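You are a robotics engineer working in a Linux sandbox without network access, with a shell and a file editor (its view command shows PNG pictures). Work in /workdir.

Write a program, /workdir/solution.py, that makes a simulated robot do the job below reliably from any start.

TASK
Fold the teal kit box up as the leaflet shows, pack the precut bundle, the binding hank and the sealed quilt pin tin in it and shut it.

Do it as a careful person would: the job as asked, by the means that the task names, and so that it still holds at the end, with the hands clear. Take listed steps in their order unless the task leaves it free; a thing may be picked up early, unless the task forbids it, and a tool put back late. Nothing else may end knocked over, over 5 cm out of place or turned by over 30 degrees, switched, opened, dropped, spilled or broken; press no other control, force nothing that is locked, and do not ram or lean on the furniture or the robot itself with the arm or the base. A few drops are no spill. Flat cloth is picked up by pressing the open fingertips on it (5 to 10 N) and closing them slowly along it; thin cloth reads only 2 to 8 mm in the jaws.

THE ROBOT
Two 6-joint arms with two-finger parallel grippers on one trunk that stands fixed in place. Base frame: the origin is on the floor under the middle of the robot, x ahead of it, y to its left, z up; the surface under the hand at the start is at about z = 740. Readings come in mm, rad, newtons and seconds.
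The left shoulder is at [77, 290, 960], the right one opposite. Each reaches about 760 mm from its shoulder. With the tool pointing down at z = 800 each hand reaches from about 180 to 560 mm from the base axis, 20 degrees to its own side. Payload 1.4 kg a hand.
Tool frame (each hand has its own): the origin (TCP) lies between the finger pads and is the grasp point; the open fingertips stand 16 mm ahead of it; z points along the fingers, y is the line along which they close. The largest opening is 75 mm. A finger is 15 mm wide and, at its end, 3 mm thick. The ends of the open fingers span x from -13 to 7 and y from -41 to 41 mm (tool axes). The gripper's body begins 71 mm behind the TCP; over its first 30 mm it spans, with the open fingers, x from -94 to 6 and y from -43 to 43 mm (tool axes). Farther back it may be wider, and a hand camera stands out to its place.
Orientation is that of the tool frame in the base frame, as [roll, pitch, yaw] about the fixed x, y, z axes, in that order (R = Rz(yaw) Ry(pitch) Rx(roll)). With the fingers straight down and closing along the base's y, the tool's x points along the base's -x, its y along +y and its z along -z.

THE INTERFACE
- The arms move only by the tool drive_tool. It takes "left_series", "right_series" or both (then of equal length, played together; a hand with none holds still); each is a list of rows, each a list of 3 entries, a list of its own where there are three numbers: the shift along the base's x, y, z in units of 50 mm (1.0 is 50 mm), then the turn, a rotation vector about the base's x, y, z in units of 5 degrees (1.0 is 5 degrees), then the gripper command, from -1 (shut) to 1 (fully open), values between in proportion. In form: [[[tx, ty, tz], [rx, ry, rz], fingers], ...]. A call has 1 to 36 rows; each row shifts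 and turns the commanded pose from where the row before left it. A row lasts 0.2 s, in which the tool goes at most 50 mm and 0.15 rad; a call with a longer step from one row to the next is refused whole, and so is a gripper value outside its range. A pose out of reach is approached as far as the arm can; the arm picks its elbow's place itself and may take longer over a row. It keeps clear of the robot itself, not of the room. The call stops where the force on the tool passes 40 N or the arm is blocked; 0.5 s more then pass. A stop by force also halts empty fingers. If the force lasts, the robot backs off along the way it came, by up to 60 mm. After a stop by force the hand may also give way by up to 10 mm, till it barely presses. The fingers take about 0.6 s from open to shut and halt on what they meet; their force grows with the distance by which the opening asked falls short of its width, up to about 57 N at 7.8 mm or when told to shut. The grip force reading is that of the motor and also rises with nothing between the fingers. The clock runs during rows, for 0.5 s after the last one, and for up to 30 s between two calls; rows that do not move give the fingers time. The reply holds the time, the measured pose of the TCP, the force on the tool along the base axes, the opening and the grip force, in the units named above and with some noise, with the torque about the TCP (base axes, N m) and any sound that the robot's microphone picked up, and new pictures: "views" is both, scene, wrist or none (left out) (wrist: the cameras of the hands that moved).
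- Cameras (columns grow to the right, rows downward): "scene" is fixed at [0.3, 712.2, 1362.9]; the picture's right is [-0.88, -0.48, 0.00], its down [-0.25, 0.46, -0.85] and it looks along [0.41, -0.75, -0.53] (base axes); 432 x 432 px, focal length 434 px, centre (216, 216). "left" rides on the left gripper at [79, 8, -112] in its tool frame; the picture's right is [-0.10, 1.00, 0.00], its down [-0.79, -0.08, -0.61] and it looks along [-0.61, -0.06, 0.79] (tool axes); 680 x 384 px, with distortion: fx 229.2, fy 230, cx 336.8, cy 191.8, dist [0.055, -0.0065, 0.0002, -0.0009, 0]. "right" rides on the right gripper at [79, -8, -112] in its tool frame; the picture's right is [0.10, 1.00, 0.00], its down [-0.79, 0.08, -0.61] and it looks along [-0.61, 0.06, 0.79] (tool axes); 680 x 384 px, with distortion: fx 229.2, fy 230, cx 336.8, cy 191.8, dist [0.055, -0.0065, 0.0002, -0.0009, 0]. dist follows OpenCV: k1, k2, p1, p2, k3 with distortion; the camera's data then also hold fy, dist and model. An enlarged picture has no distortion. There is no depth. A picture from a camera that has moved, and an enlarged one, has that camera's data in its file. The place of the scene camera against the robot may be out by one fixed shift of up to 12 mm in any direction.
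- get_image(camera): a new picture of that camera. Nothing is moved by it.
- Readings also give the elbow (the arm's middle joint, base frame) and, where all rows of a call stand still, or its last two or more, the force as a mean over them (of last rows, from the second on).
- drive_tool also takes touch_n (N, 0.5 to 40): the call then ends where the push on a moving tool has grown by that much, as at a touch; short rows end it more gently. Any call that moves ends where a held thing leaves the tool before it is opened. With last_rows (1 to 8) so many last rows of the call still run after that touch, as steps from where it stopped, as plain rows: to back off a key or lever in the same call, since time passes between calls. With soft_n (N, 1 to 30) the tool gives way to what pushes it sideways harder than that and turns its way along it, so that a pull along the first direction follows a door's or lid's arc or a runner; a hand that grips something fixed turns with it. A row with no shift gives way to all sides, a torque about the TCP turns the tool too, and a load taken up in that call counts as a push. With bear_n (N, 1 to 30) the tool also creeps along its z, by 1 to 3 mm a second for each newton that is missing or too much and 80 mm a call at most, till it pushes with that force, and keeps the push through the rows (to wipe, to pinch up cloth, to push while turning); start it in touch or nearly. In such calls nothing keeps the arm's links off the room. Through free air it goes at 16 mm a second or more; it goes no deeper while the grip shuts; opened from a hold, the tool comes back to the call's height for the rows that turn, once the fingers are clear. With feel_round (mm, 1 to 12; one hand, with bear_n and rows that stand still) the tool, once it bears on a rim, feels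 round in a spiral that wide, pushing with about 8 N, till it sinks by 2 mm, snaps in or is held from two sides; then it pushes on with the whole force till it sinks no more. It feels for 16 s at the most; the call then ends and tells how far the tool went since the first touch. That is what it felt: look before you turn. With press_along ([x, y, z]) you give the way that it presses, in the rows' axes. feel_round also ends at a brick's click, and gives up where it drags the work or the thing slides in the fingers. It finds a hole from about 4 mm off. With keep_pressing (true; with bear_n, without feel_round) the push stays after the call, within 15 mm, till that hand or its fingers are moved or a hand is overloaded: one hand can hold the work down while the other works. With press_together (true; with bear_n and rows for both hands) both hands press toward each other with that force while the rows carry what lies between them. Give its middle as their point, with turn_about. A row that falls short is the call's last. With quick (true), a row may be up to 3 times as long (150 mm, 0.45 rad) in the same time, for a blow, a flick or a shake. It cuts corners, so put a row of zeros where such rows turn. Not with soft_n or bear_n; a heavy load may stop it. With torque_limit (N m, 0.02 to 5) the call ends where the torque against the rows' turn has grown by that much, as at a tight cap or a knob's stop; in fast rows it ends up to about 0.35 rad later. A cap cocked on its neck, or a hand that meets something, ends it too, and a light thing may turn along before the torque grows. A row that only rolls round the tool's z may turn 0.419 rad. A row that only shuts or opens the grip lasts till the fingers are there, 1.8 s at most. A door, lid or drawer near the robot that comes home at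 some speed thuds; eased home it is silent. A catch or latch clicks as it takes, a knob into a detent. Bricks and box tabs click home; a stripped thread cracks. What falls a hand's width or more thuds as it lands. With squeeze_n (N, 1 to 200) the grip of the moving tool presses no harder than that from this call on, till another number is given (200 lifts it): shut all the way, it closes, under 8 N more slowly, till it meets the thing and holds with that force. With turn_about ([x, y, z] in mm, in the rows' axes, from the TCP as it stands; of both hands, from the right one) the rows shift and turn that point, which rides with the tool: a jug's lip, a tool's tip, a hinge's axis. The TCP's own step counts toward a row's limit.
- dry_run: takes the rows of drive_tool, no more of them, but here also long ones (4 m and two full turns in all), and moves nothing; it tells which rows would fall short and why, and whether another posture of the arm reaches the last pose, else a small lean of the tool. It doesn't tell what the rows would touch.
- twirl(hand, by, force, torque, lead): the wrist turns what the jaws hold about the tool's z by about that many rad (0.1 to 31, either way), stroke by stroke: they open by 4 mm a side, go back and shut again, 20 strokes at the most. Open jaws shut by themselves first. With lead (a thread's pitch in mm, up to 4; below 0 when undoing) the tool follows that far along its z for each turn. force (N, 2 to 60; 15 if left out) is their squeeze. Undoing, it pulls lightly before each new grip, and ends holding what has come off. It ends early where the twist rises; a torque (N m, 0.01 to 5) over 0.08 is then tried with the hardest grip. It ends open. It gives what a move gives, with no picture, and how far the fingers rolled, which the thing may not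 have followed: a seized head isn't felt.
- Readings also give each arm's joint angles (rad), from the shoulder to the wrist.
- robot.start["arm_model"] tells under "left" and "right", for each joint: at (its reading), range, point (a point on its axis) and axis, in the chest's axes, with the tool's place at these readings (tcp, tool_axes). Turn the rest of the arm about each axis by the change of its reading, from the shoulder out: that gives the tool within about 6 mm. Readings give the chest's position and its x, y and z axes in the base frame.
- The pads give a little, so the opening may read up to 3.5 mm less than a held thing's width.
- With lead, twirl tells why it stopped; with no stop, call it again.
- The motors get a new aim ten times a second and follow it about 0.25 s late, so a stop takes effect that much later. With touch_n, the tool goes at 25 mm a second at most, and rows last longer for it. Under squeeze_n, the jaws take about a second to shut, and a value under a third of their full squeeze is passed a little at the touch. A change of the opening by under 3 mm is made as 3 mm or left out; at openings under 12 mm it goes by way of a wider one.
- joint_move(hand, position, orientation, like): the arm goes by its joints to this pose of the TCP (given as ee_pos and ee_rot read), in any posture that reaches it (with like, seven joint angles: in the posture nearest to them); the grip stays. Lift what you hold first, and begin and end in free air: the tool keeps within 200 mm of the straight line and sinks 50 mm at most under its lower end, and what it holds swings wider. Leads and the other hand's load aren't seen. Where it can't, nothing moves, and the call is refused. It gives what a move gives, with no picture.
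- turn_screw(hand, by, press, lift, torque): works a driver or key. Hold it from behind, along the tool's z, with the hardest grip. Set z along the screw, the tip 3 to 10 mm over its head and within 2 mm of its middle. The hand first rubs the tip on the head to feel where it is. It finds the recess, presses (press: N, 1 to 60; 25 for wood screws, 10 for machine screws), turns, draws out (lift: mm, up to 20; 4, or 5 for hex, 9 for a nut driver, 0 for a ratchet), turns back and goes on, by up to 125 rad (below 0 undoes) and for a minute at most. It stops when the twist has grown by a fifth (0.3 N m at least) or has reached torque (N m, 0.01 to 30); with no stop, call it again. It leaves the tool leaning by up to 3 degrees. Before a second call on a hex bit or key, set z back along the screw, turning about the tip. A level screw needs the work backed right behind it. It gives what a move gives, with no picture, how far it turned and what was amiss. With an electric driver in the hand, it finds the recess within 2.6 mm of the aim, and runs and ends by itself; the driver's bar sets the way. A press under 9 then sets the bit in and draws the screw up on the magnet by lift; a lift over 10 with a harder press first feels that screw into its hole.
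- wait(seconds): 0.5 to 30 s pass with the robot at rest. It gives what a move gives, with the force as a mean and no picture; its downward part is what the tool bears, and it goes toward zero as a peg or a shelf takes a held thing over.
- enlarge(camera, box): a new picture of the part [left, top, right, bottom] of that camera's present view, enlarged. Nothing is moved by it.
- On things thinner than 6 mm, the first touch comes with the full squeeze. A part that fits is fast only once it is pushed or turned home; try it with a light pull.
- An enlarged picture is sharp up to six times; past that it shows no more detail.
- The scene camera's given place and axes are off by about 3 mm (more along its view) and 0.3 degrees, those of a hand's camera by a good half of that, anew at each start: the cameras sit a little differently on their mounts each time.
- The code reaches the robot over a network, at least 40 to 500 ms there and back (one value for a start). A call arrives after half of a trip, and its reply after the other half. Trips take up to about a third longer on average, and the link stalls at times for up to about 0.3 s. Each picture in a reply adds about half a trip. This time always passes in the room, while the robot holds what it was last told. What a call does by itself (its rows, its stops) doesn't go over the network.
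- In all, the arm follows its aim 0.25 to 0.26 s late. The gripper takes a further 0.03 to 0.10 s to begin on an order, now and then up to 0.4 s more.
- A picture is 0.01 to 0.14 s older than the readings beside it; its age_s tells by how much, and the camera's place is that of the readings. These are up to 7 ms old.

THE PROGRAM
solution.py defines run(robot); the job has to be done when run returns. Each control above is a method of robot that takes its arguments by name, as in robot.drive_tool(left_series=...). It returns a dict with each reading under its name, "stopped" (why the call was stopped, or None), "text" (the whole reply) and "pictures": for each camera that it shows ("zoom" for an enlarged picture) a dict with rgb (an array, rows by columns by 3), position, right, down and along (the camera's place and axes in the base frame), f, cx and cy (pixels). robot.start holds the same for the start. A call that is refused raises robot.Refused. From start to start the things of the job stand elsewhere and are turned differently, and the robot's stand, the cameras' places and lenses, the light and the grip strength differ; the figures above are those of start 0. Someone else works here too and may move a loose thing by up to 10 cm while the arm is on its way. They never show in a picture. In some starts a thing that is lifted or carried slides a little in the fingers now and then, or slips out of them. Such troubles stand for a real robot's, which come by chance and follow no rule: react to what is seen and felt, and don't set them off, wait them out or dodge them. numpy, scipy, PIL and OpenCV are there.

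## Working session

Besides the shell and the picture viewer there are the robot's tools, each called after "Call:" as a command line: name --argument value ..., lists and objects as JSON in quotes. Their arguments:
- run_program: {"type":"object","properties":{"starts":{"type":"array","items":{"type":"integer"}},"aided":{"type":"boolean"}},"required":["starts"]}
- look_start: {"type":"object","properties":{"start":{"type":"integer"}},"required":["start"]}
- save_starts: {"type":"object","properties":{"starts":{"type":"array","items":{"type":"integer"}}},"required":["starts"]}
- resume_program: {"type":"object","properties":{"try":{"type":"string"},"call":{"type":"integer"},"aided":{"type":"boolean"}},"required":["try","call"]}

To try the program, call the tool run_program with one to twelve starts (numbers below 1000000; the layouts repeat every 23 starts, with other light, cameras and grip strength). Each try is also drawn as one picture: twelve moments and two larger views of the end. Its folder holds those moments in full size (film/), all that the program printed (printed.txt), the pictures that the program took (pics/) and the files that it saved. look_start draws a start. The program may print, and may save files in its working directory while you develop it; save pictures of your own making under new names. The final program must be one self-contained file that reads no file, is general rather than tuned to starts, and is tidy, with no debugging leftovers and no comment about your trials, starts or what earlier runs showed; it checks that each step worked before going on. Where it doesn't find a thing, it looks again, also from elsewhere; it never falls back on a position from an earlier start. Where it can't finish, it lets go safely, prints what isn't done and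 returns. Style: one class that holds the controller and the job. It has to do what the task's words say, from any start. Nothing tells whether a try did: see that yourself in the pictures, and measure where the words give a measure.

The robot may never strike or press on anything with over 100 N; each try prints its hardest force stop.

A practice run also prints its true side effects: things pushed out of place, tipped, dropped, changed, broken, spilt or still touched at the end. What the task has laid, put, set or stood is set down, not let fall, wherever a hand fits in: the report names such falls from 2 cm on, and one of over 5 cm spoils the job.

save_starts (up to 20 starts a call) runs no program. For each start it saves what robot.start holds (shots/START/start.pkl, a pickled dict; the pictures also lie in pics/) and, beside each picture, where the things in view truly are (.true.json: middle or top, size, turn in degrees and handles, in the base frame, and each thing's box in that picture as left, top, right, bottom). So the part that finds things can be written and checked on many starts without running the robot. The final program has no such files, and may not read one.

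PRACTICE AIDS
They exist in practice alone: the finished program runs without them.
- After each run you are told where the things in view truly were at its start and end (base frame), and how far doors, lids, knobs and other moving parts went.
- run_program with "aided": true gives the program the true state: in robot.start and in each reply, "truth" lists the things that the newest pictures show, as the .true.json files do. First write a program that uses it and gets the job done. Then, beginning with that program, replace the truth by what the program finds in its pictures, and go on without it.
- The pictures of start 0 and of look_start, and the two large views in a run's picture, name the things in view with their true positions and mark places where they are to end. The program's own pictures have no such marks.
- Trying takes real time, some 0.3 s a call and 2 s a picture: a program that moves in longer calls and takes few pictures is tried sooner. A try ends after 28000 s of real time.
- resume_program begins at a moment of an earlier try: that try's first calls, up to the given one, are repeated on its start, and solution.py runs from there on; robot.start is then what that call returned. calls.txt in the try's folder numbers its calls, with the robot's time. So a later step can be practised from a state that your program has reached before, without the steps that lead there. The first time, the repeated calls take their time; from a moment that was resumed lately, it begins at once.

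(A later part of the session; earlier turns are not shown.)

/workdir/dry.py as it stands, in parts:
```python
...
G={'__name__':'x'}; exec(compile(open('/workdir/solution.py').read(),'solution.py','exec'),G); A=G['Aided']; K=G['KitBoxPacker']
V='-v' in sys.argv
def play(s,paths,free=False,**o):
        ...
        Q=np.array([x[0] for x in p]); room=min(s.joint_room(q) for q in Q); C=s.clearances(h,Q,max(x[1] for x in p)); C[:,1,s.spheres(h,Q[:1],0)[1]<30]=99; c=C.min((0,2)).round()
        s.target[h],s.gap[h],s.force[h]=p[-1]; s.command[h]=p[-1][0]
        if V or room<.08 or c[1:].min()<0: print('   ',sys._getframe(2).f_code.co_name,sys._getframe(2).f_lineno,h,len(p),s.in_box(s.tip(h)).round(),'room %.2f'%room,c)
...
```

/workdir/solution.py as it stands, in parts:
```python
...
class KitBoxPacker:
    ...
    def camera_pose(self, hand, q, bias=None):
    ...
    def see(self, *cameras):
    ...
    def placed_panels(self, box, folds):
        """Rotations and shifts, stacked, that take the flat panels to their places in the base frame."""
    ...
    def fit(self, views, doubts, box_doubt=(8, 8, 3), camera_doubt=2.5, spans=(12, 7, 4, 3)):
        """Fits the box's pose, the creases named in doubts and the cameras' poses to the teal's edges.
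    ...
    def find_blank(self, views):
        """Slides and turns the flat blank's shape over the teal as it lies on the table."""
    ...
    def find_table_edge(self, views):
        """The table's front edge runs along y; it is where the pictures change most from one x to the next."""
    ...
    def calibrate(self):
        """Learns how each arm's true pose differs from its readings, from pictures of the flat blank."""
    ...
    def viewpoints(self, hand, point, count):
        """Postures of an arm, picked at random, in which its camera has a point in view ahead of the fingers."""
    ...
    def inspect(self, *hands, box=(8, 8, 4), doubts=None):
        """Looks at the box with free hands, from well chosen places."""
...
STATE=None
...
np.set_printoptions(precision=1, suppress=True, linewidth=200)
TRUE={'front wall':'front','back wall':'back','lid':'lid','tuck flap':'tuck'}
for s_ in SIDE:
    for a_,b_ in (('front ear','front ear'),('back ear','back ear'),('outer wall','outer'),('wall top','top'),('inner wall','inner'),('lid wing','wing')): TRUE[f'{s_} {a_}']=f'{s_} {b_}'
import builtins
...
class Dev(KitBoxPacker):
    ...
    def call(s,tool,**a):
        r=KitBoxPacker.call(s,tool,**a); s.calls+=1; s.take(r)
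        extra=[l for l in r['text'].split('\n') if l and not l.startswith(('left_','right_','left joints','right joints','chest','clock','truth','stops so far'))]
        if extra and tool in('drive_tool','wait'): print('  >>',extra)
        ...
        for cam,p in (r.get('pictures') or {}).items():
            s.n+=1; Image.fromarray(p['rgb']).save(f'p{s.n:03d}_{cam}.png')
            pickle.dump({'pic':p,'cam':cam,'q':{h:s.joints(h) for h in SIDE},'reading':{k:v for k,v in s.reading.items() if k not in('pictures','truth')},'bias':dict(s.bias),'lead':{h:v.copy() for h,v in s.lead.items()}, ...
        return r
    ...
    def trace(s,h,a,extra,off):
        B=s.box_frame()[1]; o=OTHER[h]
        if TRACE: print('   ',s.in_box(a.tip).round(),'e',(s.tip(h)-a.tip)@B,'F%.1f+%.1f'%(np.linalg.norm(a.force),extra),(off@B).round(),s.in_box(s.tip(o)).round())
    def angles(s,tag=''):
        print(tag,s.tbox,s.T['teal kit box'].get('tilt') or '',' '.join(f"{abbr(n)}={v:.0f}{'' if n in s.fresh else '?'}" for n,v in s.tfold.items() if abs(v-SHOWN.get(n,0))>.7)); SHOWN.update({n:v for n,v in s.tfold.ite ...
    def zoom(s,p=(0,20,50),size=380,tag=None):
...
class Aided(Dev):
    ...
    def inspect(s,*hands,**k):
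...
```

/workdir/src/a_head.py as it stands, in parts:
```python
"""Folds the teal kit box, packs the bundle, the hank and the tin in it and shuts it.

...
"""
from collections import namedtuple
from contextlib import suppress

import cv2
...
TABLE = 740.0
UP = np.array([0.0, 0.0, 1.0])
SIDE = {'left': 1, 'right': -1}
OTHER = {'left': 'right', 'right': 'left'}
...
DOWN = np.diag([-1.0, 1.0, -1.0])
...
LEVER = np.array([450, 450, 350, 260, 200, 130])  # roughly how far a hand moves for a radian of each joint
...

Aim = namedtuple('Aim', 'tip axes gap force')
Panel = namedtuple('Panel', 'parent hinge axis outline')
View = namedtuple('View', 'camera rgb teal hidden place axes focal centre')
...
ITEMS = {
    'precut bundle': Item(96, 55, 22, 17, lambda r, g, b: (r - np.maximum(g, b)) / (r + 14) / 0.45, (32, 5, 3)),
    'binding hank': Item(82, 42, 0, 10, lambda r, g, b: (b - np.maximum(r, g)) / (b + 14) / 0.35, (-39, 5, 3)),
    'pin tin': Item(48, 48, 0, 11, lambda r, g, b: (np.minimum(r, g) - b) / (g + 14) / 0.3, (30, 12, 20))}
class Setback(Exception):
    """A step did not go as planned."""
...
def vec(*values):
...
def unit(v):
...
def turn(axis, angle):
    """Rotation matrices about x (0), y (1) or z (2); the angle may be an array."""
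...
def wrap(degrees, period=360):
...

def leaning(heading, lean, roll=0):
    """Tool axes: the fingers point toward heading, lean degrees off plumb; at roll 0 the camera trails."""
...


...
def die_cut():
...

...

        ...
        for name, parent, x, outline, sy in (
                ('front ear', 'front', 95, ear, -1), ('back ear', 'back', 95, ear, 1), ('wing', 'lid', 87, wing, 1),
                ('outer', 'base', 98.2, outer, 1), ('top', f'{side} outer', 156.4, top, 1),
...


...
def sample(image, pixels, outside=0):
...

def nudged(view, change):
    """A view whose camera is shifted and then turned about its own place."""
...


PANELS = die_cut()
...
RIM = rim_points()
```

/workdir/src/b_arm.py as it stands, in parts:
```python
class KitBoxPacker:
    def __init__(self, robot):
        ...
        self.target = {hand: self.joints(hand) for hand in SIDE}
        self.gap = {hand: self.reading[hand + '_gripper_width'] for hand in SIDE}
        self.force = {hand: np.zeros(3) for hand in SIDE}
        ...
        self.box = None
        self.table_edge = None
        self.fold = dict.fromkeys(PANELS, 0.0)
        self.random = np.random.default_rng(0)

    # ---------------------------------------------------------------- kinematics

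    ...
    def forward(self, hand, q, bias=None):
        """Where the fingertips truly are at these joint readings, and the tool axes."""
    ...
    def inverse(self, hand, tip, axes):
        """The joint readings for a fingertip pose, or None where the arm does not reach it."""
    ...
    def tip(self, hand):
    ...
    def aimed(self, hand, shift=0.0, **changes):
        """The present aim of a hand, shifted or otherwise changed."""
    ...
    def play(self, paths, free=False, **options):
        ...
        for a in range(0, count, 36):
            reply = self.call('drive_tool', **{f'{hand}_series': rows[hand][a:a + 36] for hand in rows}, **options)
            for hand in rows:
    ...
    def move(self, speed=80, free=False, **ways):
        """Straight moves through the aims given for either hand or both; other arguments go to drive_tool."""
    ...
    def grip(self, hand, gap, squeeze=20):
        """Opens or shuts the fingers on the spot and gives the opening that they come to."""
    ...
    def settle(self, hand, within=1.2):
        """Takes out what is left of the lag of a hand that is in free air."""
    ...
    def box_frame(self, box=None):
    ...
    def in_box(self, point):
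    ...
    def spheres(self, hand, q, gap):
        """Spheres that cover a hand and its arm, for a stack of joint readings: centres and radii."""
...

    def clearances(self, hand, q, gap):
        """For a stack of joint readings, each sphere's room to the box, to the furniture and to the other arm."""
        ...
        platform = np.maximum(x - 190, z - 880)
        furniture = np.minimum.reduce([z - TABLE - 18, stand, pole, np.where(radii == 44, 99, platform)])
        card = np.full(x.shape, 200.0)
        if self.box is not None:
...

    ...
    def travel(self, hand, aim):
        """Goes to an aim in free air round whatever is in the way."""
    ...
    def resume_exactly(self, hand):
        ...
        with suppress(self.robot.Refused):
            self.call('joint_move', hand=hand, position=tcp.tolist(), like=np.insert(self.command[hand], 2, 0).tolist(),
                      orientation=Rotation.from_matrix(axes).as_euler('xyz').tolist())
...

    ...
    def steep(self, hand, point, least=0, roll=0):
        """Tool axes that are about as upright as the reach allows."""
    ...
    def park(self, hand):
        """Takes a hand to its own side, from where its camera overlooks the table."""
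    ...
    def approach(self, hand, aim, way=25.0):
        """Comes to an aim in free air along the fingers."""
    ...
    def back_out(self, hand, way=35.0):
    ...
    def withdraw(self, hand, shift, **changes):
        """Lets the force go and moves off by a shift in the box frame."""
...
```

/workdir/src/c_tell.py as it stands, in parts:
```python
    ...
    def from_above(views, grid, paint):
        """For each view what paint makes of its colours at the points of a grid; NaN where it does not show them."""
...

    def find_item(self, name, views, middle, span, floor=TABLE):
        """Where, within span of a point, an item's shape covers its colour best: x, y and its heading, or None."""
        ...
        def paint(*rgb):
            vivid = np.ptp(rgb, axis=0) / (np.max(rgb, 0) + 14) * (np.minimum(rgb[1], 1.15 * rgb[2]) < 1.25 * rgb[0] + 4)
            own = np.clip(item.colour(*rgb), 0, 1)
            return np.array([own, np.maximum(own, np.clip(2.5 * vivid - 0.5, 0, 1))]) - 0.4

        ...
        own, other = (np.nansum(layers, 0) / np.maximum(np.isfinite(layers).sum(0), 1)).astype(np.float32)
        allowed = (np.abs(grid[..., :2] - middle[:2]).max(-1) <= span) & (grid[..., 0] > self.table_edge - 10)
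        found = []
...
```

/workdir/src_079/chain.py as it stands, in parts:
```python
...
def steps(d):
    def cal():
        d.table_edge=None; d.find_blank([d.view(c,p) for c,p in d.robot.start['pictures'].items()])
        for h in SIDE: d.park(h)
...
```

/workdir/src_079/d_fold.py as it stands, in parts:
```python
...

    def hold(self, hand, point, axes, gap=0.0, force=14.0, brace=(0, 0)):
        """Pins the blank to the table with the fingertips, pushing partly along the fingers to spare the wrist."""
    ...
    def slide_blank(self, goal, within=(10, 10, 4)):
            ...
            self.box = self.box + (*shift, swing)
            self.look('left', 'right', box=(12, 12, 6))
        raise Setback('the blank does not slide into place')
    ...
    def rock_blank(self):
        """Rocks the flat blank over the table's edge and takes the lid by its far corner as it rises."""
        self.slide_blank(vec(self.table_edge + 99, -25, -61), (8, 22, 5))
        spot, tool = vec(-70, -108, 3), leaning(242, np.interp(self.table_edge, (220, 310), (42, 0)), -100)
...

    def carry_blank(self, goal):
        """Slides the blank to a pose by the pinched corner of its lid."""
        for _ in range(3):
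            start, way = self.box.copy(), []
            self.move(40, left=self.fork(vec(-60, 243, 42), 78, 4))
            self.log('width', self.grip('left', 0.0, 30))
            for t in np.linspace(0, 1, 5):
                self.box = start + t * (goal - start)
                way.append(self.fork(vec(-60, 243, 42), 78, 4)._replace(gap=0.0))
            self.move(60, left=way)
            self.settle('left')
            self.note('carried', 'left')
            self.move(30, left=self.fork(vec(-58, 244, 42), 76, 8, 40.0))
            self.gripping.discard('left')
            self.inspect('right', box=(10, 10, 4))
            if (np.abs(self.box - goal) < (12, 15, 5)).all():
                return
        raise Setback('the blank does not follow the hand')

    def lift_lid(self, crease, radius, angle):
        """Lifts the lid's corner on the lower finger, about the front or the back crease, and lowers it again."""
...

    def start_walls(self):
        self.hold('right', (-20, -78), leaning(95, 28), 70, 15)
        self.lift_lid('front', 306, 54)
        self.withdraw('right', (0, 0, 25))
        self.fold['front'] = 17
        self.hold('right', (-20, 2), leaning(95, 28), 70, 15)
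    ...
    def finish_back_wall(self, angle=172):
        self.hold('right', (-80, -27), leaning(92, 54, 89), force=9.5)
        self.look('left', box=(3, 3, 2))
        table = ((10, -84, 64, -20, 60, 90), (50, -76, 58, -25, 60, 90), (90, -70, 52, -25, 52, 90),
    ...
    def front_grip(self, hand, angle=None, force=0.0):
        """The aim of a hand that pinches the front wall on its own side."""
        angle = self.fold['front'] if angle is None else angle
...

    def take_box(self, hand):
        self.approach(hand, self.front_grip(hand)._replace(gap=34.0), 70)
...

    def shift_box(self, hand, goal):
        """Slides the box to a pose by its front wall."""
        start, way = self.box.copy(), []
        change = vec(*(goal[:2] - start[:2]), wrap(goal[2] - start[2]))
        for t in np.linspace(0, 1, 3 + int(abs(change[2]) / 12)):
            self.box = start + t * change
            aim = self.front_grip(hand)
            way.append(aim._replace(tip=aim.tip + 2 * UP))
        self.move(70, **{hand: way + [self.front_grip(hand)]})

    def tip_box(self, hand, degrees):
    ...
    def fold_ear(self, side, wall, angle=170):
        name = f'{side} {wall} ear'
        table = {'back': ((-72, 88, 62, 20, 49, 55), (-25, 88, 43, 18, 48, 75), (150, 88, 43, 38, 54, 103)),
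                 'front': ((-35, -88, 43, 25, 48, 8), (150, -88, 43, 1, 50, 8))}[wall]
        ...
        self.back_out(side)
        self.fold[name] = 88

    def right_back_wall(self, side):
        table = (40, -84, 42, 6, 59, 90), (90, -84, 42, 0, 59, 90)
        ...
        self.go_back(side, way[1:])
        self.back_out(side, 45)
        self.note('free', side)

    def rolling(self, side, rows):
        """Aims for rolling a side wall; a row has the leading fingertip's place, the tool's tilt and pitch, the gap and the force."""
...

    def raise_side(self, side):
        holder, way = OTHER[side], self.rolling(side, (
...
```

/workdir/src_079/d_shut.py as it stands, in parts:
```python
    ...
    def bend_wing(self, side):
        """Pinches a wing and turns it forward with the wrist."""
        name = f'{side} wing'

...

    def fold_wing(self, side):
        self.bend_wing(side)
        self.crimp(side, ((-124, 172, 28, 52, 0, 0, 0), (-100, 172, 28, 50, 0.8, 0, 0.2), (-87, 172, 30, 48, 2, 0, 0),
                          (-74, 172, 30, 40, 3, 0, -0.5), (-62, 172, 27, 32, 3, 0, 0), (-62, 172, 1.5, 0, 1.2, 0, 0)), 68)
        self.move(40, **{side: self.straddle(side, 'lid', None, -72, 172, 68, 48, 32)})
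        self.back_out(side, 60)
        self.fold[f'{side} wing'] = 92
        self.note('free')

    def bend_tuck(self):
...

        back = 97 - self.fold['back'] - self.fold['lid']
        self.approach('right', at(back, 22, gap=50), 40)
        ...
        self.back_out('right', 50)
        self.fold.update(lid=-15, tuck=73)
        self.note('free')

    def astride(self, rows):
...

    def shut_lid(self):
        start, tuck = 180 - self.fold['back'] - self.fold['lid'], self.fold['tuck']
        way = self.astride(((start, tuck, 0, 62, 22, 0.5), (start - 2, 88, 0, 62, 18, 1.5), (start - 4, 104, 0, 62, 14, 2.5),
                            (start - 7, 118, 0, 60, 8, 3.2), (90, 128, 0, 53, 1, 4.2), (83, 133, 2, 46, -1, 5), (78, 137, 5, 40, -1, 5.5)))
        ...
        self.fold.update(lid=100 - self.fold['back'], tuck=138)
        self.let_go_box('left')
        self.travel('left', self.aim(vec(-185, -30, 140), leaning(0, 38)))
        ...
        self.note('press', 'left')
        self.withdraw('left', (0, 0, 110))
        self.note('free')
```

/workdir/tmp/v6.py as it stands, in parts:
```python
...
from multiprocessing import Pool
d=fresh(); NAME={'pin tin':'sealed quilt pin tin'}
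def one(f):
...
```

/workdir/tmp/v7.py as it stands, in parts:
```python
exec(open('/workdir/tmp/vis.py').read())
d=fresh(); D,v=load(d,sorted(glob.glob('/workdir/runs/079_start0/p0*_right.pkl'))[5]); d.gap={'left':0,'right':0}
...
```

View /workdir/tmp/a.png

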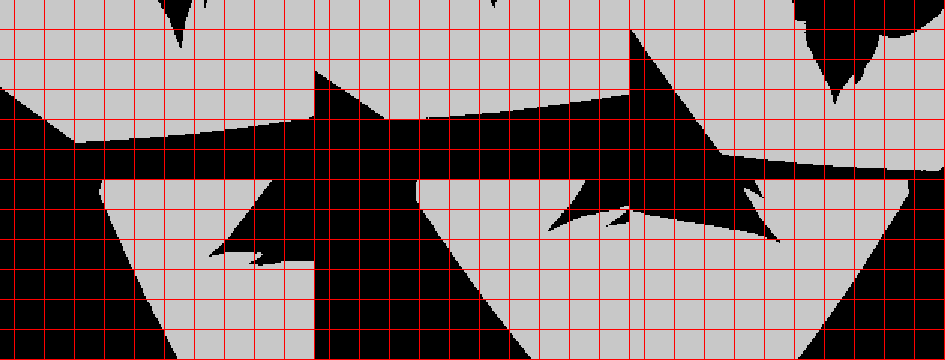

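```bash
cd /workdir && python3 - <<'EOF'
p='src/d_fold.py'; s=open(p).read()
s=s.replace("self.look('left', 'right', box=(12, 12, 6))","self.look('left', 'right', box=(12, 12, 6), stay=True)")
s=s.replace("self.look('left', box=(3, 3, 2))","self.look('left', box=(4, 4, 2), stay=True)")
s=s.replace("self.inspect(","self.look(")
s=s.replace("        self.slide_blank(vec(self.table_edge + 99, -25, -61), (8, 22, 5))","        self.slide_blank(ROCKING_POSE + (self.table_edge, 0, 0), (8, 22, 5))")
a=s.index("    def carry_blank("); b=s.index("    def lift_lid(")
s=s[:a]+'''    def carry_blank(self, goal):
        """Carries the blank to a pose by the pinched corner of its lid, and leaves that on the lower finger."""
        for _ in range(5):
            self.move(40, left=self.fork(vec(-60, 243, 46), 78, 1))
            if not 1 < self.grip('left', 0.0, 55) < 5:
                raise Setback('the lid is not between the fingers')
            way = [self.fork(vec(-60, 243, 46), 78, 0)._replace(gap=0.0) for _ in self.sliding(goal)]
            self.move(60, left=way)
            self.settle('left')
            self.note('carried', 'left')
            self.move(30, left=self.fork(vec(-58, 244, 42), 76, 8, 40.0))
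            self.gripping.discard('left')
            self.fold['base'] = 6.5
            self.look('right', box=(15, 15, 6), doubts={'base': 2, 'front': 3, 'back': 3})
            self.fold = dict.fromkeys(PANELS, 0.0)
            if (np.abs(pose_change(self.box, goal)) < (12, 15, 5)).all():
                return
        raise Setback('the blank does not follow the hand')

'''+s[b:]
s=s.replace('''    def shift_box(self, hand, goal):
        """Slides the box to a pose by its front wall."""
        start, way = self.box.copy(), []
        change = vec(*(goal[:2] - start[:2]), wrap(goal[2] - start[2]))
        for t in np.linspace(0, 1, 3 + int(abs(change[2]) / 12)):
            self.box = start + t * change
            aim = self.front_grip(hand)
            way.append(aim._replace(tip=aim.tip + 2 * UP))
        self.move(70, **{hand: way + [self.front_grip(hand)]})
''','''    def hold_box(self, hand, goal):
        """Has a hand slide the box to a pose by its front wall and hold it down there."""
        other, known = OTHER[hand], self.holder == hand
        if not known:
            self.let_go_box()
            self.park(other)
            self.look(hand, box=(5, 5, 3), doubts={'front': 6})
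            self.approach(hand, self.front_grip(hand)._replace(gap=34.0), 70)
            if not 1 < self.grip(hand, 0.0) < 4.5:
                raise Setback('the front wall is not between the fingers')
            self.holder = hand
        if (np.abs(pose_change(self.box, goal)) > (12, 18, 6)).any():
            way, known = [self.front_grip(hand) for _ in self.sliding(goal)], False
            self.move(70, **{hand: [aim._replace(tip=aim.tip + 2 * UP) for aim in way] + way[-1:]})
        self.move(40, **{hand: self.front_grip(hand, 87, 15)})
        if not known:
            self.look(other, box=(8, 8, 4), doubts={name: 8 for name in ('back', 'lid', f'{other} wing')})
''')
a=s.index("    def take_box("); b=s.index("    def hold_box(")
s=s[:a]+'''    def let_go_box(self):
        hand, self.holder = self.holder, None
        if hand:
            self.move(40, **{hand: self.aimed(hand, force=np.zeros(3))})
            self.grip(hand, 26.0)
            self.back_out(hand, 50)

'''+s[b:]
s=s.replace('''    def hold(self, hand, point''','''    def sliding(self, goal):
        """Takes the box to be at one pose after another on the way to a goal."""
        start, change = self.box, pose_change(self.box, goal)
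        for share in np.linspace(0, 1, 3 + int(abs(change[2]) / 12)):
            self.box = start + share * change
            yield share

    def hold(self, hand, point''')
s=s.replace('''    def start_walls(self):
''','''    def start_walls(self):
        """Bends the front and the back crease a little, so that a fingertip gets under both walls."""
        self.rock_blank()
        self.carry_blank(WALL_POSE)
''')
s=s.replace('''        name = f'{side} {wall} ear'
''','''        self.hold_box(OTHER[side], SIDE_POSE)
        name = f'{side} {wall} ear'
''')
s=s.replace('''        self.fold[name] = 88
''','''        self.fold[name] = 88
        self.look(side, box=(3, 3, 2), doubts={'back': 8, name: 12})
''')
s=s.replace('''    def raise_side(self, side):''','''    def fold_side(self, side):
        self.hold_box(OTHER[side], SIDE_POSE)
        if self.fold['back'] < 88 and not self.is_rolled(OTHER[side]):
            self.right_back_wall(side)
        self.raise_side(side)
        self.roll_side(side)
        self.look(side, box=(5, 5, 3), doubts={f'{side} outer': 8, f'{side} top': 9, f'{side} inner': 9, 'lid': 6})

    def is_rolled(self, side):
        return self.fold[f'{side} outer'] > 80 and self.fold[f'{side} top'] + self.fold[f'{side} inner'] > 160

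    def raise_side(self, side):''')
s=s.replace('''        self.back_out(side, 45)
        self.note('free', side)
''','''        self.back_out(side, 45)
        self.fold['back'] = 88
        self.note('free', side)
''')
open(p,'w').write(s)

p='src/d_shut.py'; s=open(p).read()
s=s.replace('''    def fold_wing(self, side):
        self.bend_wing(side)
''','''    def fold_wing(self, side):
        self.hold_box(OTHER[side], LID_POSE)
        if self.fold[f'{side} wing'] < 45:
            self.bend_wing(side)
''')
s=s.replace('''        self.fold[f'{side} wing'] = 92
        self.note('free')
''','''        self.fold[f'{side} wing'] = 92
        self.look(side, box=(3, 3, 2), doubts={'lid': 6, f'{side} wing': 12})
''')
s=s.replace('''        back = 97 - self.fold['back']''','''        self.hold_box('left', LID_POSE)
        back = 97 - self.fold['back']''')
s=s.replace('''        self.fold.update(lid=-15, tuck=73)
        self.note('free')
''','''        self.fold.update(lid=-15, tuck=73)
        self.look('right', box=(3, 3, 2), doubts={'lid': 10, 'tuck': 12})
''')
s=s.replace('''    def shut_lid(self):
''','''    def shut_lid(self):
        self.hold_box('left', LID_POSE)
''')
s=s.replace("self.let_go_box('left')","self.let_go_box()")
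s=s.replace('''        self.withdraw('left', (0, 0, 110))
        self.note('free')
''','''        self.withdraw('left', (0, 0, 110))
        self.fold.update(lid=180 - self.fold['back'], tuck=90)
        self.look('left', 'right', box=(10, 10, 4), doubts={'lid': 9})
''')
open(p,'w').write(s)

p='src/a_head.py'; s=open(p).read()
s=s.replace('''
Aim = namedtuple''','''ROCKING_POSE = np.array([99.0, -25, -61])  # poses of the box are x, y and degrees; this x counts from the table's edge
WALL_POSE, SIDE_POSE, LID_POSE = np.array([[456.0, -25, -32], [450, 0, -90], [428, 0, -90]])
MAP = np.stack(np.meshgrid(np.arange(0.0, 1000, 5), np.arange(-900.0, 900, 5), TABLE), -1)[:, :, 0]

Aim = namedtuple''',1)
s=s.replace('''def leaning(''','''def pose_change(start, goal):
    return vec(*(goal[:2] - start[:2]), wrap(goal[2] - start[2]))


def leaning(''')
s=s.replace("from collections import namedtuple\nfrom contextlib import suppress\n","from collections import Counter, namedtuple\nfrom contextlib import suppress\nfrom functools import partial\n")
open(p,'w').write(s)

p='src/b_arm.py'; s=open(p).read()
s=s.replace('''        self.table_edge = None
''','''        self.table_edge = None
        self.clutter = np.full(MAP.shape[:2], 999, np.float32)
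        self.holder = None
        self.items, self.packed = {}, []
''')
s=s.replace('''        furniture = np.minimum.reduce([z - TABLE - 18, stand, pole, np.where(radii == 44, 99, platform)])
''','''        clutter = np.maximum(self.room_at(centres), z - TABLE - 100)
        furniture = np.minimum.reduce([z - TABLE - 18, stand, pole, clutter, np.where(radii == 44, 99, platform)])
''')
s=s.replace('''    def clearances(self''','''    def room_at(self, points):
        """How far points are, seen from above, from the things on the table that are no part of the job."""
        return sample(self.clutter, (points[..., :2] - MAP[0, 0, :2]) / 5, 999)

    def clearances(self''')
open(p,'w').write(s)

p='src/c_tell.py'; s=open(p).read()
s=s.replace('''    def find_item(''','''    def overlook(self):
        """Pictures of the whole table from high up."""
        views = []
        for hand, s in SIDE.items():
            for x, y, z, heading, lean in ((360, 300, 990, 0, 16), (330, 380, 950, 10, 0)):
                self.travel(hand, Aim(vec(x, s * y, z), leaning(s * heading, lean), 0.0, np.zeros(3)))
                views += self.see(hand)
        return views

    def map_clutter(self, views):
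        """Maps what is neither table nor card and too large for an item."""
        layers = self.from_above(views, MAP, lambda *rgb: (vividness(*rgb) > 0.33) | (np.max(rgb, 0) < 30))
        marked = (layers == 1).any(0) & ~(layers == 0).any(0) & (np.abs(MAP[..., 0] - self.table_edge - 235) < 230)
        marked = binary_fill_holes(cv2.morphologyEx(marked.astype(np.uint8), cv2.MORPH_CLOSE, np.ones((3, 3))))
        depth = cv2.distanceTransform(marked.astype(np.uint8), cv2.DIST_L2, 5)
        self.clutter = 5 * cv2.distanceTransform((depth < 9).astype(np.uint8), cv2.DIST_L2, 5).clip(0, 200) - 50

    def find_item(''')
s=s.replace('''            vivid = np.ptp(rgb, axis=0) / (np.max(rgb, 0) + 14) * (np.minimum(rgb[1], 1.15 * rgb[2]) < 1.25 * rgb[0] + 4)
''','')
s=s.replace("np.clip(2.5 * vivid - 0.5, 0, 1)","np.clip(2.5 * vividness(*rgb) - 0.5, 0, 1)")
s=s.replace("& (grid[..., 0] > self.table_edge - 10)","& (grid[..., 0] > self.table_edge - 10) & (self.room_at(grid) > 5)")
open(p,'w').write(s)
p='src/a_head.py'; s=open(p).read()
s=s.replace('''def nudged(''','''def vividness(red, green, blue):
    """How strong a colour is, unless it is the teal of the card."""
    teal = (np.minimum(green, blue) > 1.25 * red + 4) & (blue < 1.35 * green)
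    return np.ptp([red, green, blue], axis=0) / (np.max([red, green, blue], 0) + 14) * ~teal


def nudged(''')
open(p,'w').write(s)
EOF
cat > src/d_work.py <<'EOF'

    # ---------------------------------------------------------------- the loose things

    def find_items(self, names, views=None):
        for name in names:
            views = views or self.overlook()
            found = self.find_item(name, views, vec(500, 0), 800)
            if found is None:
                raise Setback(f'the {name} is not to be seen')
            self.items[name] = found

    def sight(self, hand, name, span, floor=TABLE):
        """Looks at an item from above, and gives its pose if it is within span of where it should be."""
        point = vec(*self.items[name][:2], floor)
        options = self.viewpoints(hand, point, 30)

        def cost(q):
            place = self.camera_pose(hand, q)[0]
            return np.linalg.norm((place - point) * (2, 2, 1)) + np.linalg.norm((q - self.target[hand]) * LEVER) / 8

        for q in sorted(options, key=cost)[:2]:
            self.travel(hand, Aim(*self.forward(hand, q), 0.0, np.zeros(3)))
            found = self.find_item(name, self.see(hand), point, span, floor)
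            if found is not None:
                return found
        return None

    def gripping_at(self, pose, height=0.0, gap=75.0):
        """The aim at which a hand holds an item that has this pose."""
        return Aim(vec(*pose[:2], TABLE + 5 + height) + turn(2, np.radians(pose[2]))[:, 0] * 6, leaning(pose[2], 40), gap, np.zeros(3))

    def grasp_for(self, hand, name, pose):
        """The item's pose with the heading by which a hand takes it most easily, or None."""
        turns = range(0, 360, 15) if ITEMS[name].length == ITEMS[name].width else (0, 180)
        others = np.array([spot[:2] for other, spot in self.items.items() if other != name])
        options = []
        for turned in pose + np.outer(turns, (0, 0, 1)):
            postures = [self.inverse(hand, *self.gripping_at(turned, height)[:2]) for height in (0, 45)]
            if min(map(self.joint_room, postures)) > 0.05:
                centres, radii = self.spheres(hand, postures[0][None], 75)
                card, furniture, _ = self.clearances(hand, postures[0][None], 75)[0]
                low = centres[0, centres[0, :, 2] - radii < TABLE + 20, :2]
                room = min(card[centres[0, :, 2] > TABLE + 15].min(), furniture[centres[0, :, 2] - radii > TABLE + 20].min() + 5,
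                           np.linalg.norm(low[:, None] - others, axis=-1).min() - 40)
                options.append((min(room, 25) + 40 * min(*map(self.joint_room, postures), 0.5), room, *turned))
        options = [option for option in options if option[1] > 0]
        return np.array(max(options)[2:]) if options else None

    def swept(self):
        """Points of the table that the card and the hands will pass over until the box stands."""
        poses = [self.box, ROCKING_POSE + (self.table_edge, 0, 0), WALL_POSE, SIDE_POSE]
        poses = [a + share * pose_change(a, b) for a, b in zip(poses, poses[1:]) for share in np.linspace(0, 1, 12)]
        return np.concatenate([RIM[::4, 1:3] @ turn(2, np.radians(yaw))[:2, :2].T + (x, y) for x, y, yaw in poses] + [HAND_ROOM])

    def free_spot(self, hand, name, taken, heading=None):
        """The nearest pose for an item that is clear of some points and of all else, and where the hand can take it."""
        spots, radius = MAP[::3, ::3, :2].reshape(-1, 2), np.hypot(*ITEMS[name][:2]) / 2
        spots = spots[(self.room_at(spots[None])[0] > 55) & (np.abs(spots[:, 0] - self.table_edge - 230) < 175)]
        others = np.array([spot[:2] for other, spot in self.items.items() if other != name])
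        for spot in sorted(spots, key=lambda spot: np.linalg.norm(spot - self.items[name][:2]))[:900]:
            pose = vec(*spot, np.degrees(np.arctan2(spot[1] - 300 * SIDE[hand], spot[0] - 60)) if heading is None else heading)
            if self.gap_to(name, pose, taken) > 30 and self.gap_to(name, pose, others) > 75:
                grasp = self.grasp_for(hand, name, pose)
                if grasp is not None and self.grasp_for(hand, name, pose + (25, 0, 0)) is not None:
                    return pose if heading is None else grasp
        raise Setback(f'there is no room for the {name}')

    @staticmethod
    def gap_to(name, pose, points):
        """How near some points come to an item in this pose."""
        local = np.abs((points - pose[:2]) @ turn(2, np.radians(pose[2]))[:2, :2])
        return np.linalg.norm(np.maximum(local - vec(*ITEMS[name][:2]) / 2, 0), axis=1).min()

    def pull_in(self, hand, name):
        """Drags an item, with the fingertips on its top, to where it can be taken."""
        start = self.items[name]
        card = np.concatenate([(panel.outline @ axes[:2, :2].T + shift[:2]) for panel, axes, shift
                               in zip(PANELS.values(), *self.placed_panels(self.box, {}))])
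        goal = self.free_spot(hand, name, card, start[2])
        way = goal[:2] - start[:2]
        first, last = (vec(*start[:2] + share * way, TABLE + 17) for share in (0, 1.2 + 10 / max(np.linalg.norm(way), 10)))
        axes = self.steep(hand, first, 25)
        self.travel(hand, Aim(first + 25 * UP, axes, 20.0, np.zeros(3)))
        self.move(40, **{hand: [Aim(first + 2 * UP, axes, 20.0, np.zeros(3)), Aim(first, axes, 20.0, -4 * UP),
                                Aim(last, axes, 20.0, -4 * UP + 2 * unit(last - first))]})
        self.withdraw(hand, (0, 0, 35))
        self.items[name] = goal

    def pick(self, name):
        """Takes an item off the table and gives the hand that has it."""
        for _ in range(6):
            hand = 'left' if self.items[name][1] > 0 else 'right'
            found = self.sight(hand, name, 150)
            if found is None:
                self.find_items([name])
                continue
            self.items[name] = found
            grasp = self.grasp_for(hand, name, found)
            if grasp is None:
                self.pull_in(hand, name)
                continue
            self.travel(hand, self.gripping_at(grasp, 45))
            self.settle(hand)
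            found = self.find_item(name, self.see(hand), grasp, 60)
            if found is None or np.linalg.norm(found[:2] - grasp[:2]) > 14:
                continue
            self.move(40, free=True, **{hand: self.gripping_at(grasp, 14)})
            self.settle(hand)
            self.move(30, **{hand: self.gripping_at(grasp)})
            width = self.grip(hand, 0.0, 15)
            self.note('width %s' % width, hand)
            if -10 < width - ITEMS[name].width < 4:
                self.items[name] = grasp
                return hand
            self.grip(hand, 75.0)
            self.withdraw(hand, (0, 0, 45))
        raise Setback(f'the {name} does not come into the hand')

    def set_down(self, hand, name, pose, floor=0.0):
        self.move(40, free=True, **{hand: self.gripping_at(pose, floor + 8, 0.0)})
        self.settle(hand)
        self.move(20, **{hand: self.gripping_at(pose, floor, 0.0)._replace(force=-2 * UP)})
        self.note('down', hand)
        self.grip(hand, ITEMS[name].width + 14.0)
        self.items[name] = pose
        self.withdraw(hand, (0, 0, 75))

    def put_aside(self, name):
        hand = 'left' if self.items[name][1] > 0 else 'right'
        self.free_spot(hand, name, self.swept())
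        hand = self.pick(name)
        start, goal = self.items[name], self.free_spot(hand, name, self.swept())
        self.move(80, **{hand: [self.gripping_at(pose, 28, 0.0) for pose in (start, goal)]})
        self.set_down(hand, name, goal)

    def pack(self, name):
        self.let_go_box()
        self.park('left' if self.items[name][1] < 0 else 'right')
        hand = self.pick(name)
        x, y, floor = ITEMS[name].place
        goal = vec(*self.aim(vec(x, y, 0), DOWN).tip[:2], self.box[2] + 90)
        self.move(80, **{hand: self.gripping_at(self.items[name], 30, 0.0)})
        self.travel(hand, self.gripping_at(goal, 85, 0.0))
        self.note('above', hand)
        self.set_down(hand, name, goal, floor)
        found = self.sight(hand, name, 150, TABLE + floor)
        if found is None:
            raise Setback(f'the {name} is not in the box')
        self.items[name] = found
        self.packed.append(name)

    # ---------------------------------------------------------------- the job

    def survey(self):
        self.box = None
        for hand in SIDE:
            self.park(hand)
        views = self.see('left', 'right', 'scene')
        self.find_blank(views)
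        self.box = self.fit(views[2:], {}, (10, 10, 4), 0.1).box
        self.calibrate()
        self.find_table_edge(self.look('left', 'right', stay=True))

    def map_table(self):
        views = self.overlook()
        self.map_clutter(views)
        self.find_items(ITEMS, views)

    def steps(self):
        """What is still to do, in order, going by what was last seen."""
        fold = self.fold
        if self.table_edge is None:
            yield 'find the blank', self.survey
        if len(self.items) < len(ITEMS):
            yield 'find the things to pack', self.map_table
        if fold['back'] < 15:
            for name, pose in self.items.items():
                if self.gap_to(name, pose, self.swept()) < 12:
                    yield f'put the {name} aside', partial(self.put_aside, name)
            yield 'start the front and the back wall', self.start_walls
        if fold['back'] < 82 and fold['front'] < 45:
            yield 'fold the back wall up', self.finish_back_wall
        if fold['front'] < 65:
            yield 'fold the front wall up', self.fold_front_wall
        for side in 'right', 'left':
            if not self.is_rolled(side):
                for wall in 'back', 'front':
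                    if fold[f'{side} {wall} ear'] < 72:
                        yield f'fold the {side} {wall} ear in', partial(self.fold_ear, side, wall)
                yield f'roll the {side} wall', partial(self.fold_side, side)
        for name in ITEMS:
            if name not in self.packed:
                yield f'pack the {name}', partial(self.pack, name)
        if fold['back'] + fold['lid'] < 172:
            for side in SIDE:
                if fold[f'{side} wing'] < 80:
                    yield f'fold the {side} wing', partial(self.fold_wing, side)
            if fold['tuck'] < 55:
                yield 'fold the tuck', self.bend_tuck
            yield 'shut the lid', self.shut_lid

    def let_go(self):
        """Takes both hands off whatever they touch and to their own sides."""
        with suppress(Setback):
            self.let_go_box()
        for hand in SIDE:
            with suppress(Setback):
                self.withdraw(hand, (0, 0, 0))
                if hand in self.gripping:
                    self.grip(hand, min(self.reading[hand + '_gripper_width'] + 20, 75.0))
                self.back_out(hand)
        for hand in SIDE:
            with suppress(Setback):
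                self.park(hand)

    def work(self):
        tries, lost = Counter(), False
        for step, action in iter(lambda: next(self.steps(), None), None):
            tries[step] += 1
            if tries[step] > 4:
                break
            try:
                if lost and self.table_edge:
                    self.look('left', 'right', box=(15, 15, 8), doubts={name: 9 for name in PANELS if name != 'base'})
                    tries[step] -= 1
                    lost = False
                else:
                    self.begin(step)
                    action()
            except Setback as setback:
                print(f'While trying to {step}: {setback}.')
                self.let_go()
                lost = True
        self.let_go()
        left = [step for step, _ in self.steps()]
        print(f"Not done: {', '.join(left)}." if left else 'The box is folded, packed and shut.')
EOF
python3 - <<'EOF'
p='/workdir/src/a_head.py'; s=open(p).read()
s=s.replace("MAP = np.stack","HAND_ROOM = np.array([(450, 0)])\nMAP = np.stack")
open(p,'w').write(s)
EOF
cat > src/dev.py <<'EOF'


import pickle, base64, time, traceback, builtins
from PIL import Image
np.set_printoptions(precision=1, suppress=True, linewidth=200)
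TRUE={'front wall':'front','back wall':'back','lid':'lid','tuck flap':'tuck'}
for s_ in SIDE:
    for a_,b_ in (('front ear','front ear'),('back ear','back ear'),('outer wall','outer'),('wall top','top'),('inner wall','inner'),('lid wing','wing')): TRUE[f'{s_} {a_}']=f'{s_} {b_}'
def print(*a,**k):
    with open('log.txt','a') as f: builtins.print(*a,file=f,**k)
    if LOUD or str(a[0]).startswith(('While','Not done','The box')): builtins.print(*[str(x)[:110] for x in a] if not LOUD else a,**k)
LOUD=False
class Stop(Exception): pass
class Dev(KitBoxPacker):
    def __init__(s,robot):
        s.adrift=set(SIDE); s.gripping=set(); s.clicks=0; s.calls=0; s.n=0; s.T={}; s.tfold={}; s.tbox=None; s.scene_cam=None; s.fresh=set(); s.k=0
        s.holder=None; s.items={}; s.packed=[]; s.clutter=np.full(MAP.shape[:2],999,np.float32)
        if STATE:
            import zlib; raw=base64.b64decode(STATE); s.robot=robot; s.reading=robot.start; s.__dict__.update(pickle.loads(zlib.decompress(raw) if raw[0]==0x78 else raw)); s.fold.setdefault('base',0.); s.clutter=s.clutter.astype(np.float32)
        else:
            KitBoxPacker.__init__(s,robot); s.tfold=dict(s.fold); s.scene_cam={k:v for k,v in robot.start['pictures']['scene'].items() if k!='rgb'}
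        s.take(robot.start); s.marks=[]; s.setbacks=0
    def log(s,*a): print(*a)
    def take(s,r):
        if r.get('truth') and r.get('pictures'): s.fresh={TRUE.get(t['name'].replace('teal kit box ','')) for t in r['truth']}|s.fresh
        elif not r.get('pictures'): s.fresh=set()
        for t in r.get('truth') or []:
            n=t['name'].replace('teal kit box ','').replace('sealed quilt ',''); old=s.T.get(n); s.T[n]=t
            if n in TRUE: s.tfold[TRUE[n]]=t['now']
            if n=='teal kit box': s.tbox=vec(*t['centre'][:2],t['yaw'])
            if n in ITEMS and old and np.abs(np.subtract(old['centre'],t['centre'])).max()>3: print('  moved',n,old['centre'],t['centre'],t['yaw'],t['tilt'])
    def call(s,tool,**a):
        r=KitBoxPacker.call(s,tool,**a); s.calls+=1; s.take(r)
        extra=[l for l in r['text'].split('\n') if l and not l.startswith(('left_','right_','left joints','right joints','chest','clock','truth','stops so far'))]
        if extra and tool in('drive_tool','wait'): print('  >>',extra)
        for cam,p in (r.get('pictures') or {}).items():
            s.n+=1; Image.fromarray(p['rgb']).save(f'p{s.n:03d}_{cam}.png')
            if cam!='zoom': pickle.dump({'pic':p,'cam':cam,'reading':{k:v for k,v in s.reading.items() if k not in('pictures','truth')},'bias':dict(s.bias),'lead':{h:v.copy() for h,v in s.lead.items()},'mounts':s.mounts,'gap':dict(s.gap),'box':s.box,'fold':dict(s.fold),'tbox':s.tbox,'tfold':dict(s.tfold),'T':dict(s.T),'seen':[t['name'] for t in r.get('truth') or []]},open(f'p{s.n:03d}_{cam}.pkl','wb'))
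        return r
    def begin(s,step):
        import zlib; s.k+=1; st={k:v for k,v in s.__dict__.items() if k not in('robot','reading')}; st['clutter']=s.clutter.astype(np.int16)
        open(f'state_{s.calls}.txt','w').write(base64.b64encode(zlib.compress(pickle.dumps(st))).decode()); print(f'===== {step} @{s.calls} t={s.reading["clock"]:.0f} p{s.n}'); s.marks.append(f'{abbr(step.replace(" the",""))}@{s.calls}')
        if UNTIL and UNTIL in step: raise Stop
    def let_go(s):
        if traceback.format_exc()[:4]!='None': print('  at',' < '.join(f'{f.name}:{f.lineno}' for f in traceback.extract_tb(__import__('sys').exc_info()[2])[:0:-1])); s.setbacks+=1
        if s.setbacks>MOST: raise Stop
        KitBoxPacker.let_go(s)
    def show(s,h,tag=''):
        a=s.aimed(h); B=s.box_frame()[1]; print(f"{tag} {h[0]} p={s.in_box(s.tip(h)).round()} err={(s.tip(h)-a.tip)@B} F={a.force@B} w={s.reading[h+'_gripper_width']}")
    def trace(s,h,a,extra,off):
        B=s.box_frame()[1]; o=OTHER[h]
        if TRACE: print('   ',s.in_box(a.tip).round(),'e',(s.tip(h)-a.tip)@B,'F%.1f+%.1f'%(np.linalg.norm(a.force),extra),(off@B).round(),s.in_box(s.tip(o)).round())
    def angles(s,tag=''):
        print(tag,f'p{s.n}',s.tbox,s.T['teal kit box'].get('tilt') or '',' '.join(f"{abbr(n)}={v:.0f}{'' if n in s.fresh else '?'}" for n,v in s.tfold.items() if abs(v-SHOWN.get(n,0))>1.5)); SHOWN.update({n:v for n,v in s.tfold.items() if abs(v-SHOWN.get(n,0))>1.5})
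    def zoom(s,p=(0,20,50),size=380,tag=None):
        c=s.scene_cam; d=s.aim(vec(*p),DOWN).tip-c['position']; u=216+c['f']*vec(d@c['right'],d@c['down'])/(d@c['along']); k=int(size/2*c['f']/np.linalg.norm(d)); u=np.clip(u,k,432-k).astype(int)
        s.call('enlarge',camera='scene',box=[int(u[0]-k),int(u[1]-k),int(u[0]+k),int(u[1]+k)])
        if tag and s.tbox is not None: s.angles(tag)
    def look(s,*cams,**k):
        v=KitBoxPacker.look(s,*cams,**k); ds=k.get('doubts') or {}
        print(f'look p{s.n}',s.box,s.tbox is not None and pose_change(s.tbox,s.box),' '.join(f"{abbr(n)}={s.fold[n]:.0f}/{s.tfold.get(n,0):.0f}" for n in s.fold if (n in ds and len(ds)<9) or (s.tbox is not None and abs(s.fold[n]-s.tfold.get(n,0))>5)))
        return v
    def find_item(s,name,*a):
        f=KitBoxPacker.find_item(s,name,*a); t=s.T.get(name)
        if t and f is not None: print('      off',f[:2]-t['centre'][:2],round(wrap(f[2]-t['yaw']-90,180)),f'p{s.n}')
        return f
    def note(s,tag,hand=None):
        if hand: s.show(hand,tag)
        if ZOOM: s.zoom(tag='   ' if hand else tag)
    def go(s,action=None):
        try: (action or s.work)()
        except Stop: pass
        except Exception as e:
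            print(traceback.format_exc()); builtins.print('CRASH',repr(e)[:200])
            if getattr(s,'DRY',0): raise
        builtins.print(*s.marks[-MARKS:])
Aided=Dev
def abbr(n): return ''.join(w[0] for w in n.split()) if ' ' in n else n
SHOWN={}; ZOOM=True; TRACE=True; UNTIL=None; MOST=2; MARKS=2
EOF
cat > src/e1.py <<'EOF'
def run(robot):
    Dev(robot).go()
EOF
cat > mk.sh <<'EOF'
#!/bin/bash
# mk.sh exp.py [statefile]
cd /workdir
{ cat src/[a-d]_*.py; if [ -n "$2" ]; then echo "STATE='$(cat $2)'"; else echo "STATE=None"; fi; cat src/dev.py $1; } > solution.py && python3 -m py_compile solution.py
EOF
cat > lg.sh <<'EOF'
#!/bin/bash
# lg.sh rundir firstpattern [count of steps] [-t]
awk -v a="$2" -v n="${3:-1}" '/^=====/{if(p&&++c>=n)exit; if(!p&&$0~a)p=1} p{print}' /workdir/runs/$1/log.txt | { if [ "$4" = -t ]; then cat; else grep -v '^    \[.*\] e '; fi; } | grep -v '^resync\|^       [lr]\|^  File\|^    ~\|^Trace' | sed 's/  */ /g;s/\[ /[/g;s/\. / /g;s/\.\]/]/g' | cut -c1-${W:-140}
EOF
mv src/chain.py src_079/chain_old.py
cat > src/e2.py <<'EOF'
def run(robot):
    global LOUD; LOUD=True
    d=Dev(robot); d.table_edge=EDGE=225; d.box=ROCKING_POSE+(EDGE,0,0)
    d.items={'precut bundle':vec(500,-380,0),'binding hank':vec(450,400,20),'pin tin':vec(620,-330,0)}
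    d.grip=lambda h,g,s=0:(d.gap.__setitem__(h,g),2.5 if s!=15 else ITEMS[[n for n in ITEMS if n not in d.packed][0]].width)[1]
    d.find_item=lambda n,*a:d.items[n]; d.see=lambda *a:[]; d.begin=lambda n:print('==',n)
    d.go()
EOF
./mk.sh src/e2.py && cat >> dry.py <<'EOF'
pickle.dump(LOW,open('/workdir/tmp/low.pkl','wb'))
EOF
sed -i "s/^V='-v' in sys.argv/V='-v' in sys.argv; LOW=[]/; s/^        s.target\[h\],s.gap/        cs,rs=s.spheres(h,Q,max(x[1] for x in p)); m=cs[...,2]-rs<764; LOW.append((sys._getframe(3).f_code.co_name,len(s.packed)+s.is_rolled('left'),np.c_[cs[m],np.broadcast_to(rs,m.shape)[m]]))\n&/" dry.py && python3 dry.py 2>&1 | tail -50
```

```text
== start the front and the back wall
== fold the back wall up
    hold 1002 right 28 [-80. -27.  22.] room 0.24 [ 14.  -3. 150.]
    hold 1003 right 7 [-80. -27.   3.] room 0.33 [ -5.  -9. 190.]
    withdraw 577 right 5 [-80. -27.  23.] room 0.33 [ -5.  -9. 131.]
== fold the front wall up
== fold the right back ear in
== fold the right front ear in
== roll the right wall
width 2.5 2.5 0.1
== fold the left back ear in
== fold the left front ear in
== roll the left wall
width 2.5 2.5 0.0
== pack the precut bundle
== pack the binding hank
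== pack the pin tin
== fold the left wing
width 2.5
width 2.5
== fold the right wing
width 2.5
width 2.5
== fold the tuck
width 2.5
== shut the lid
The box is folded, packed and shut.

dry ok
```

```bash
cd /workdir && cat > tmp/v8.py <<'EOF'
exec(open('/workdir/tmp/vis.py').read())
d=fresh(); L=pickle.load(open('/workdir/tmp/low.pkl','rb')); im=np.full((600,1200,3),255,'u1')
P=lambda x,y:(int(600-y),int(800-x))
for x in range(200,801,100): cv2.line(im,P(x,600),P(x,-600),(220,)*3); cv2.putText(im,str(x),P(x,595),0,.4,(0,0,0))
for y in range(-500,501,100): cv2.line(im,P(200,y),P(800,y),(220,)*3); cv2.putText(im,str(y),P(785,y),0,.4,(0,0,0))
d.table_edge=225; d.box=ROCKING_POSE+(225,0,0)
for x,y in d.swept(): cv2.circle(im,P(x,y),1,(0,200,200),-1)
for n,k,c in L:
    if k<2 and n not in('pack','pick'):
        for x,y,z,r in c: cv2.circle(im,P(x,y),int(np.sqrt(max(r*r-max(z-764,0)**2,1))),(255,0,0) if z-r<757 else (255,170,0),1)
import json
for s in range(23):
    T={t['name']:t for f in glob.glob(f'/workdir/shots/{s}/pics/*.true.json') for t in json.load(open(f))['things']}
    for n,col in (('precut bundle',(160,0,0)),('binding hank',(0,0,200)),('sealed quilt pin tin',(130,130,0))): cv2.putText(im,str(s),P(*(vec(*T[n]['centre'][:2])+(-4,6))),0,.4,col)
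Image.fromarray(im).save('/workdir/tmp/a.png')
EOF
python3 tmp/v8.py
```

```text
(no output)
```

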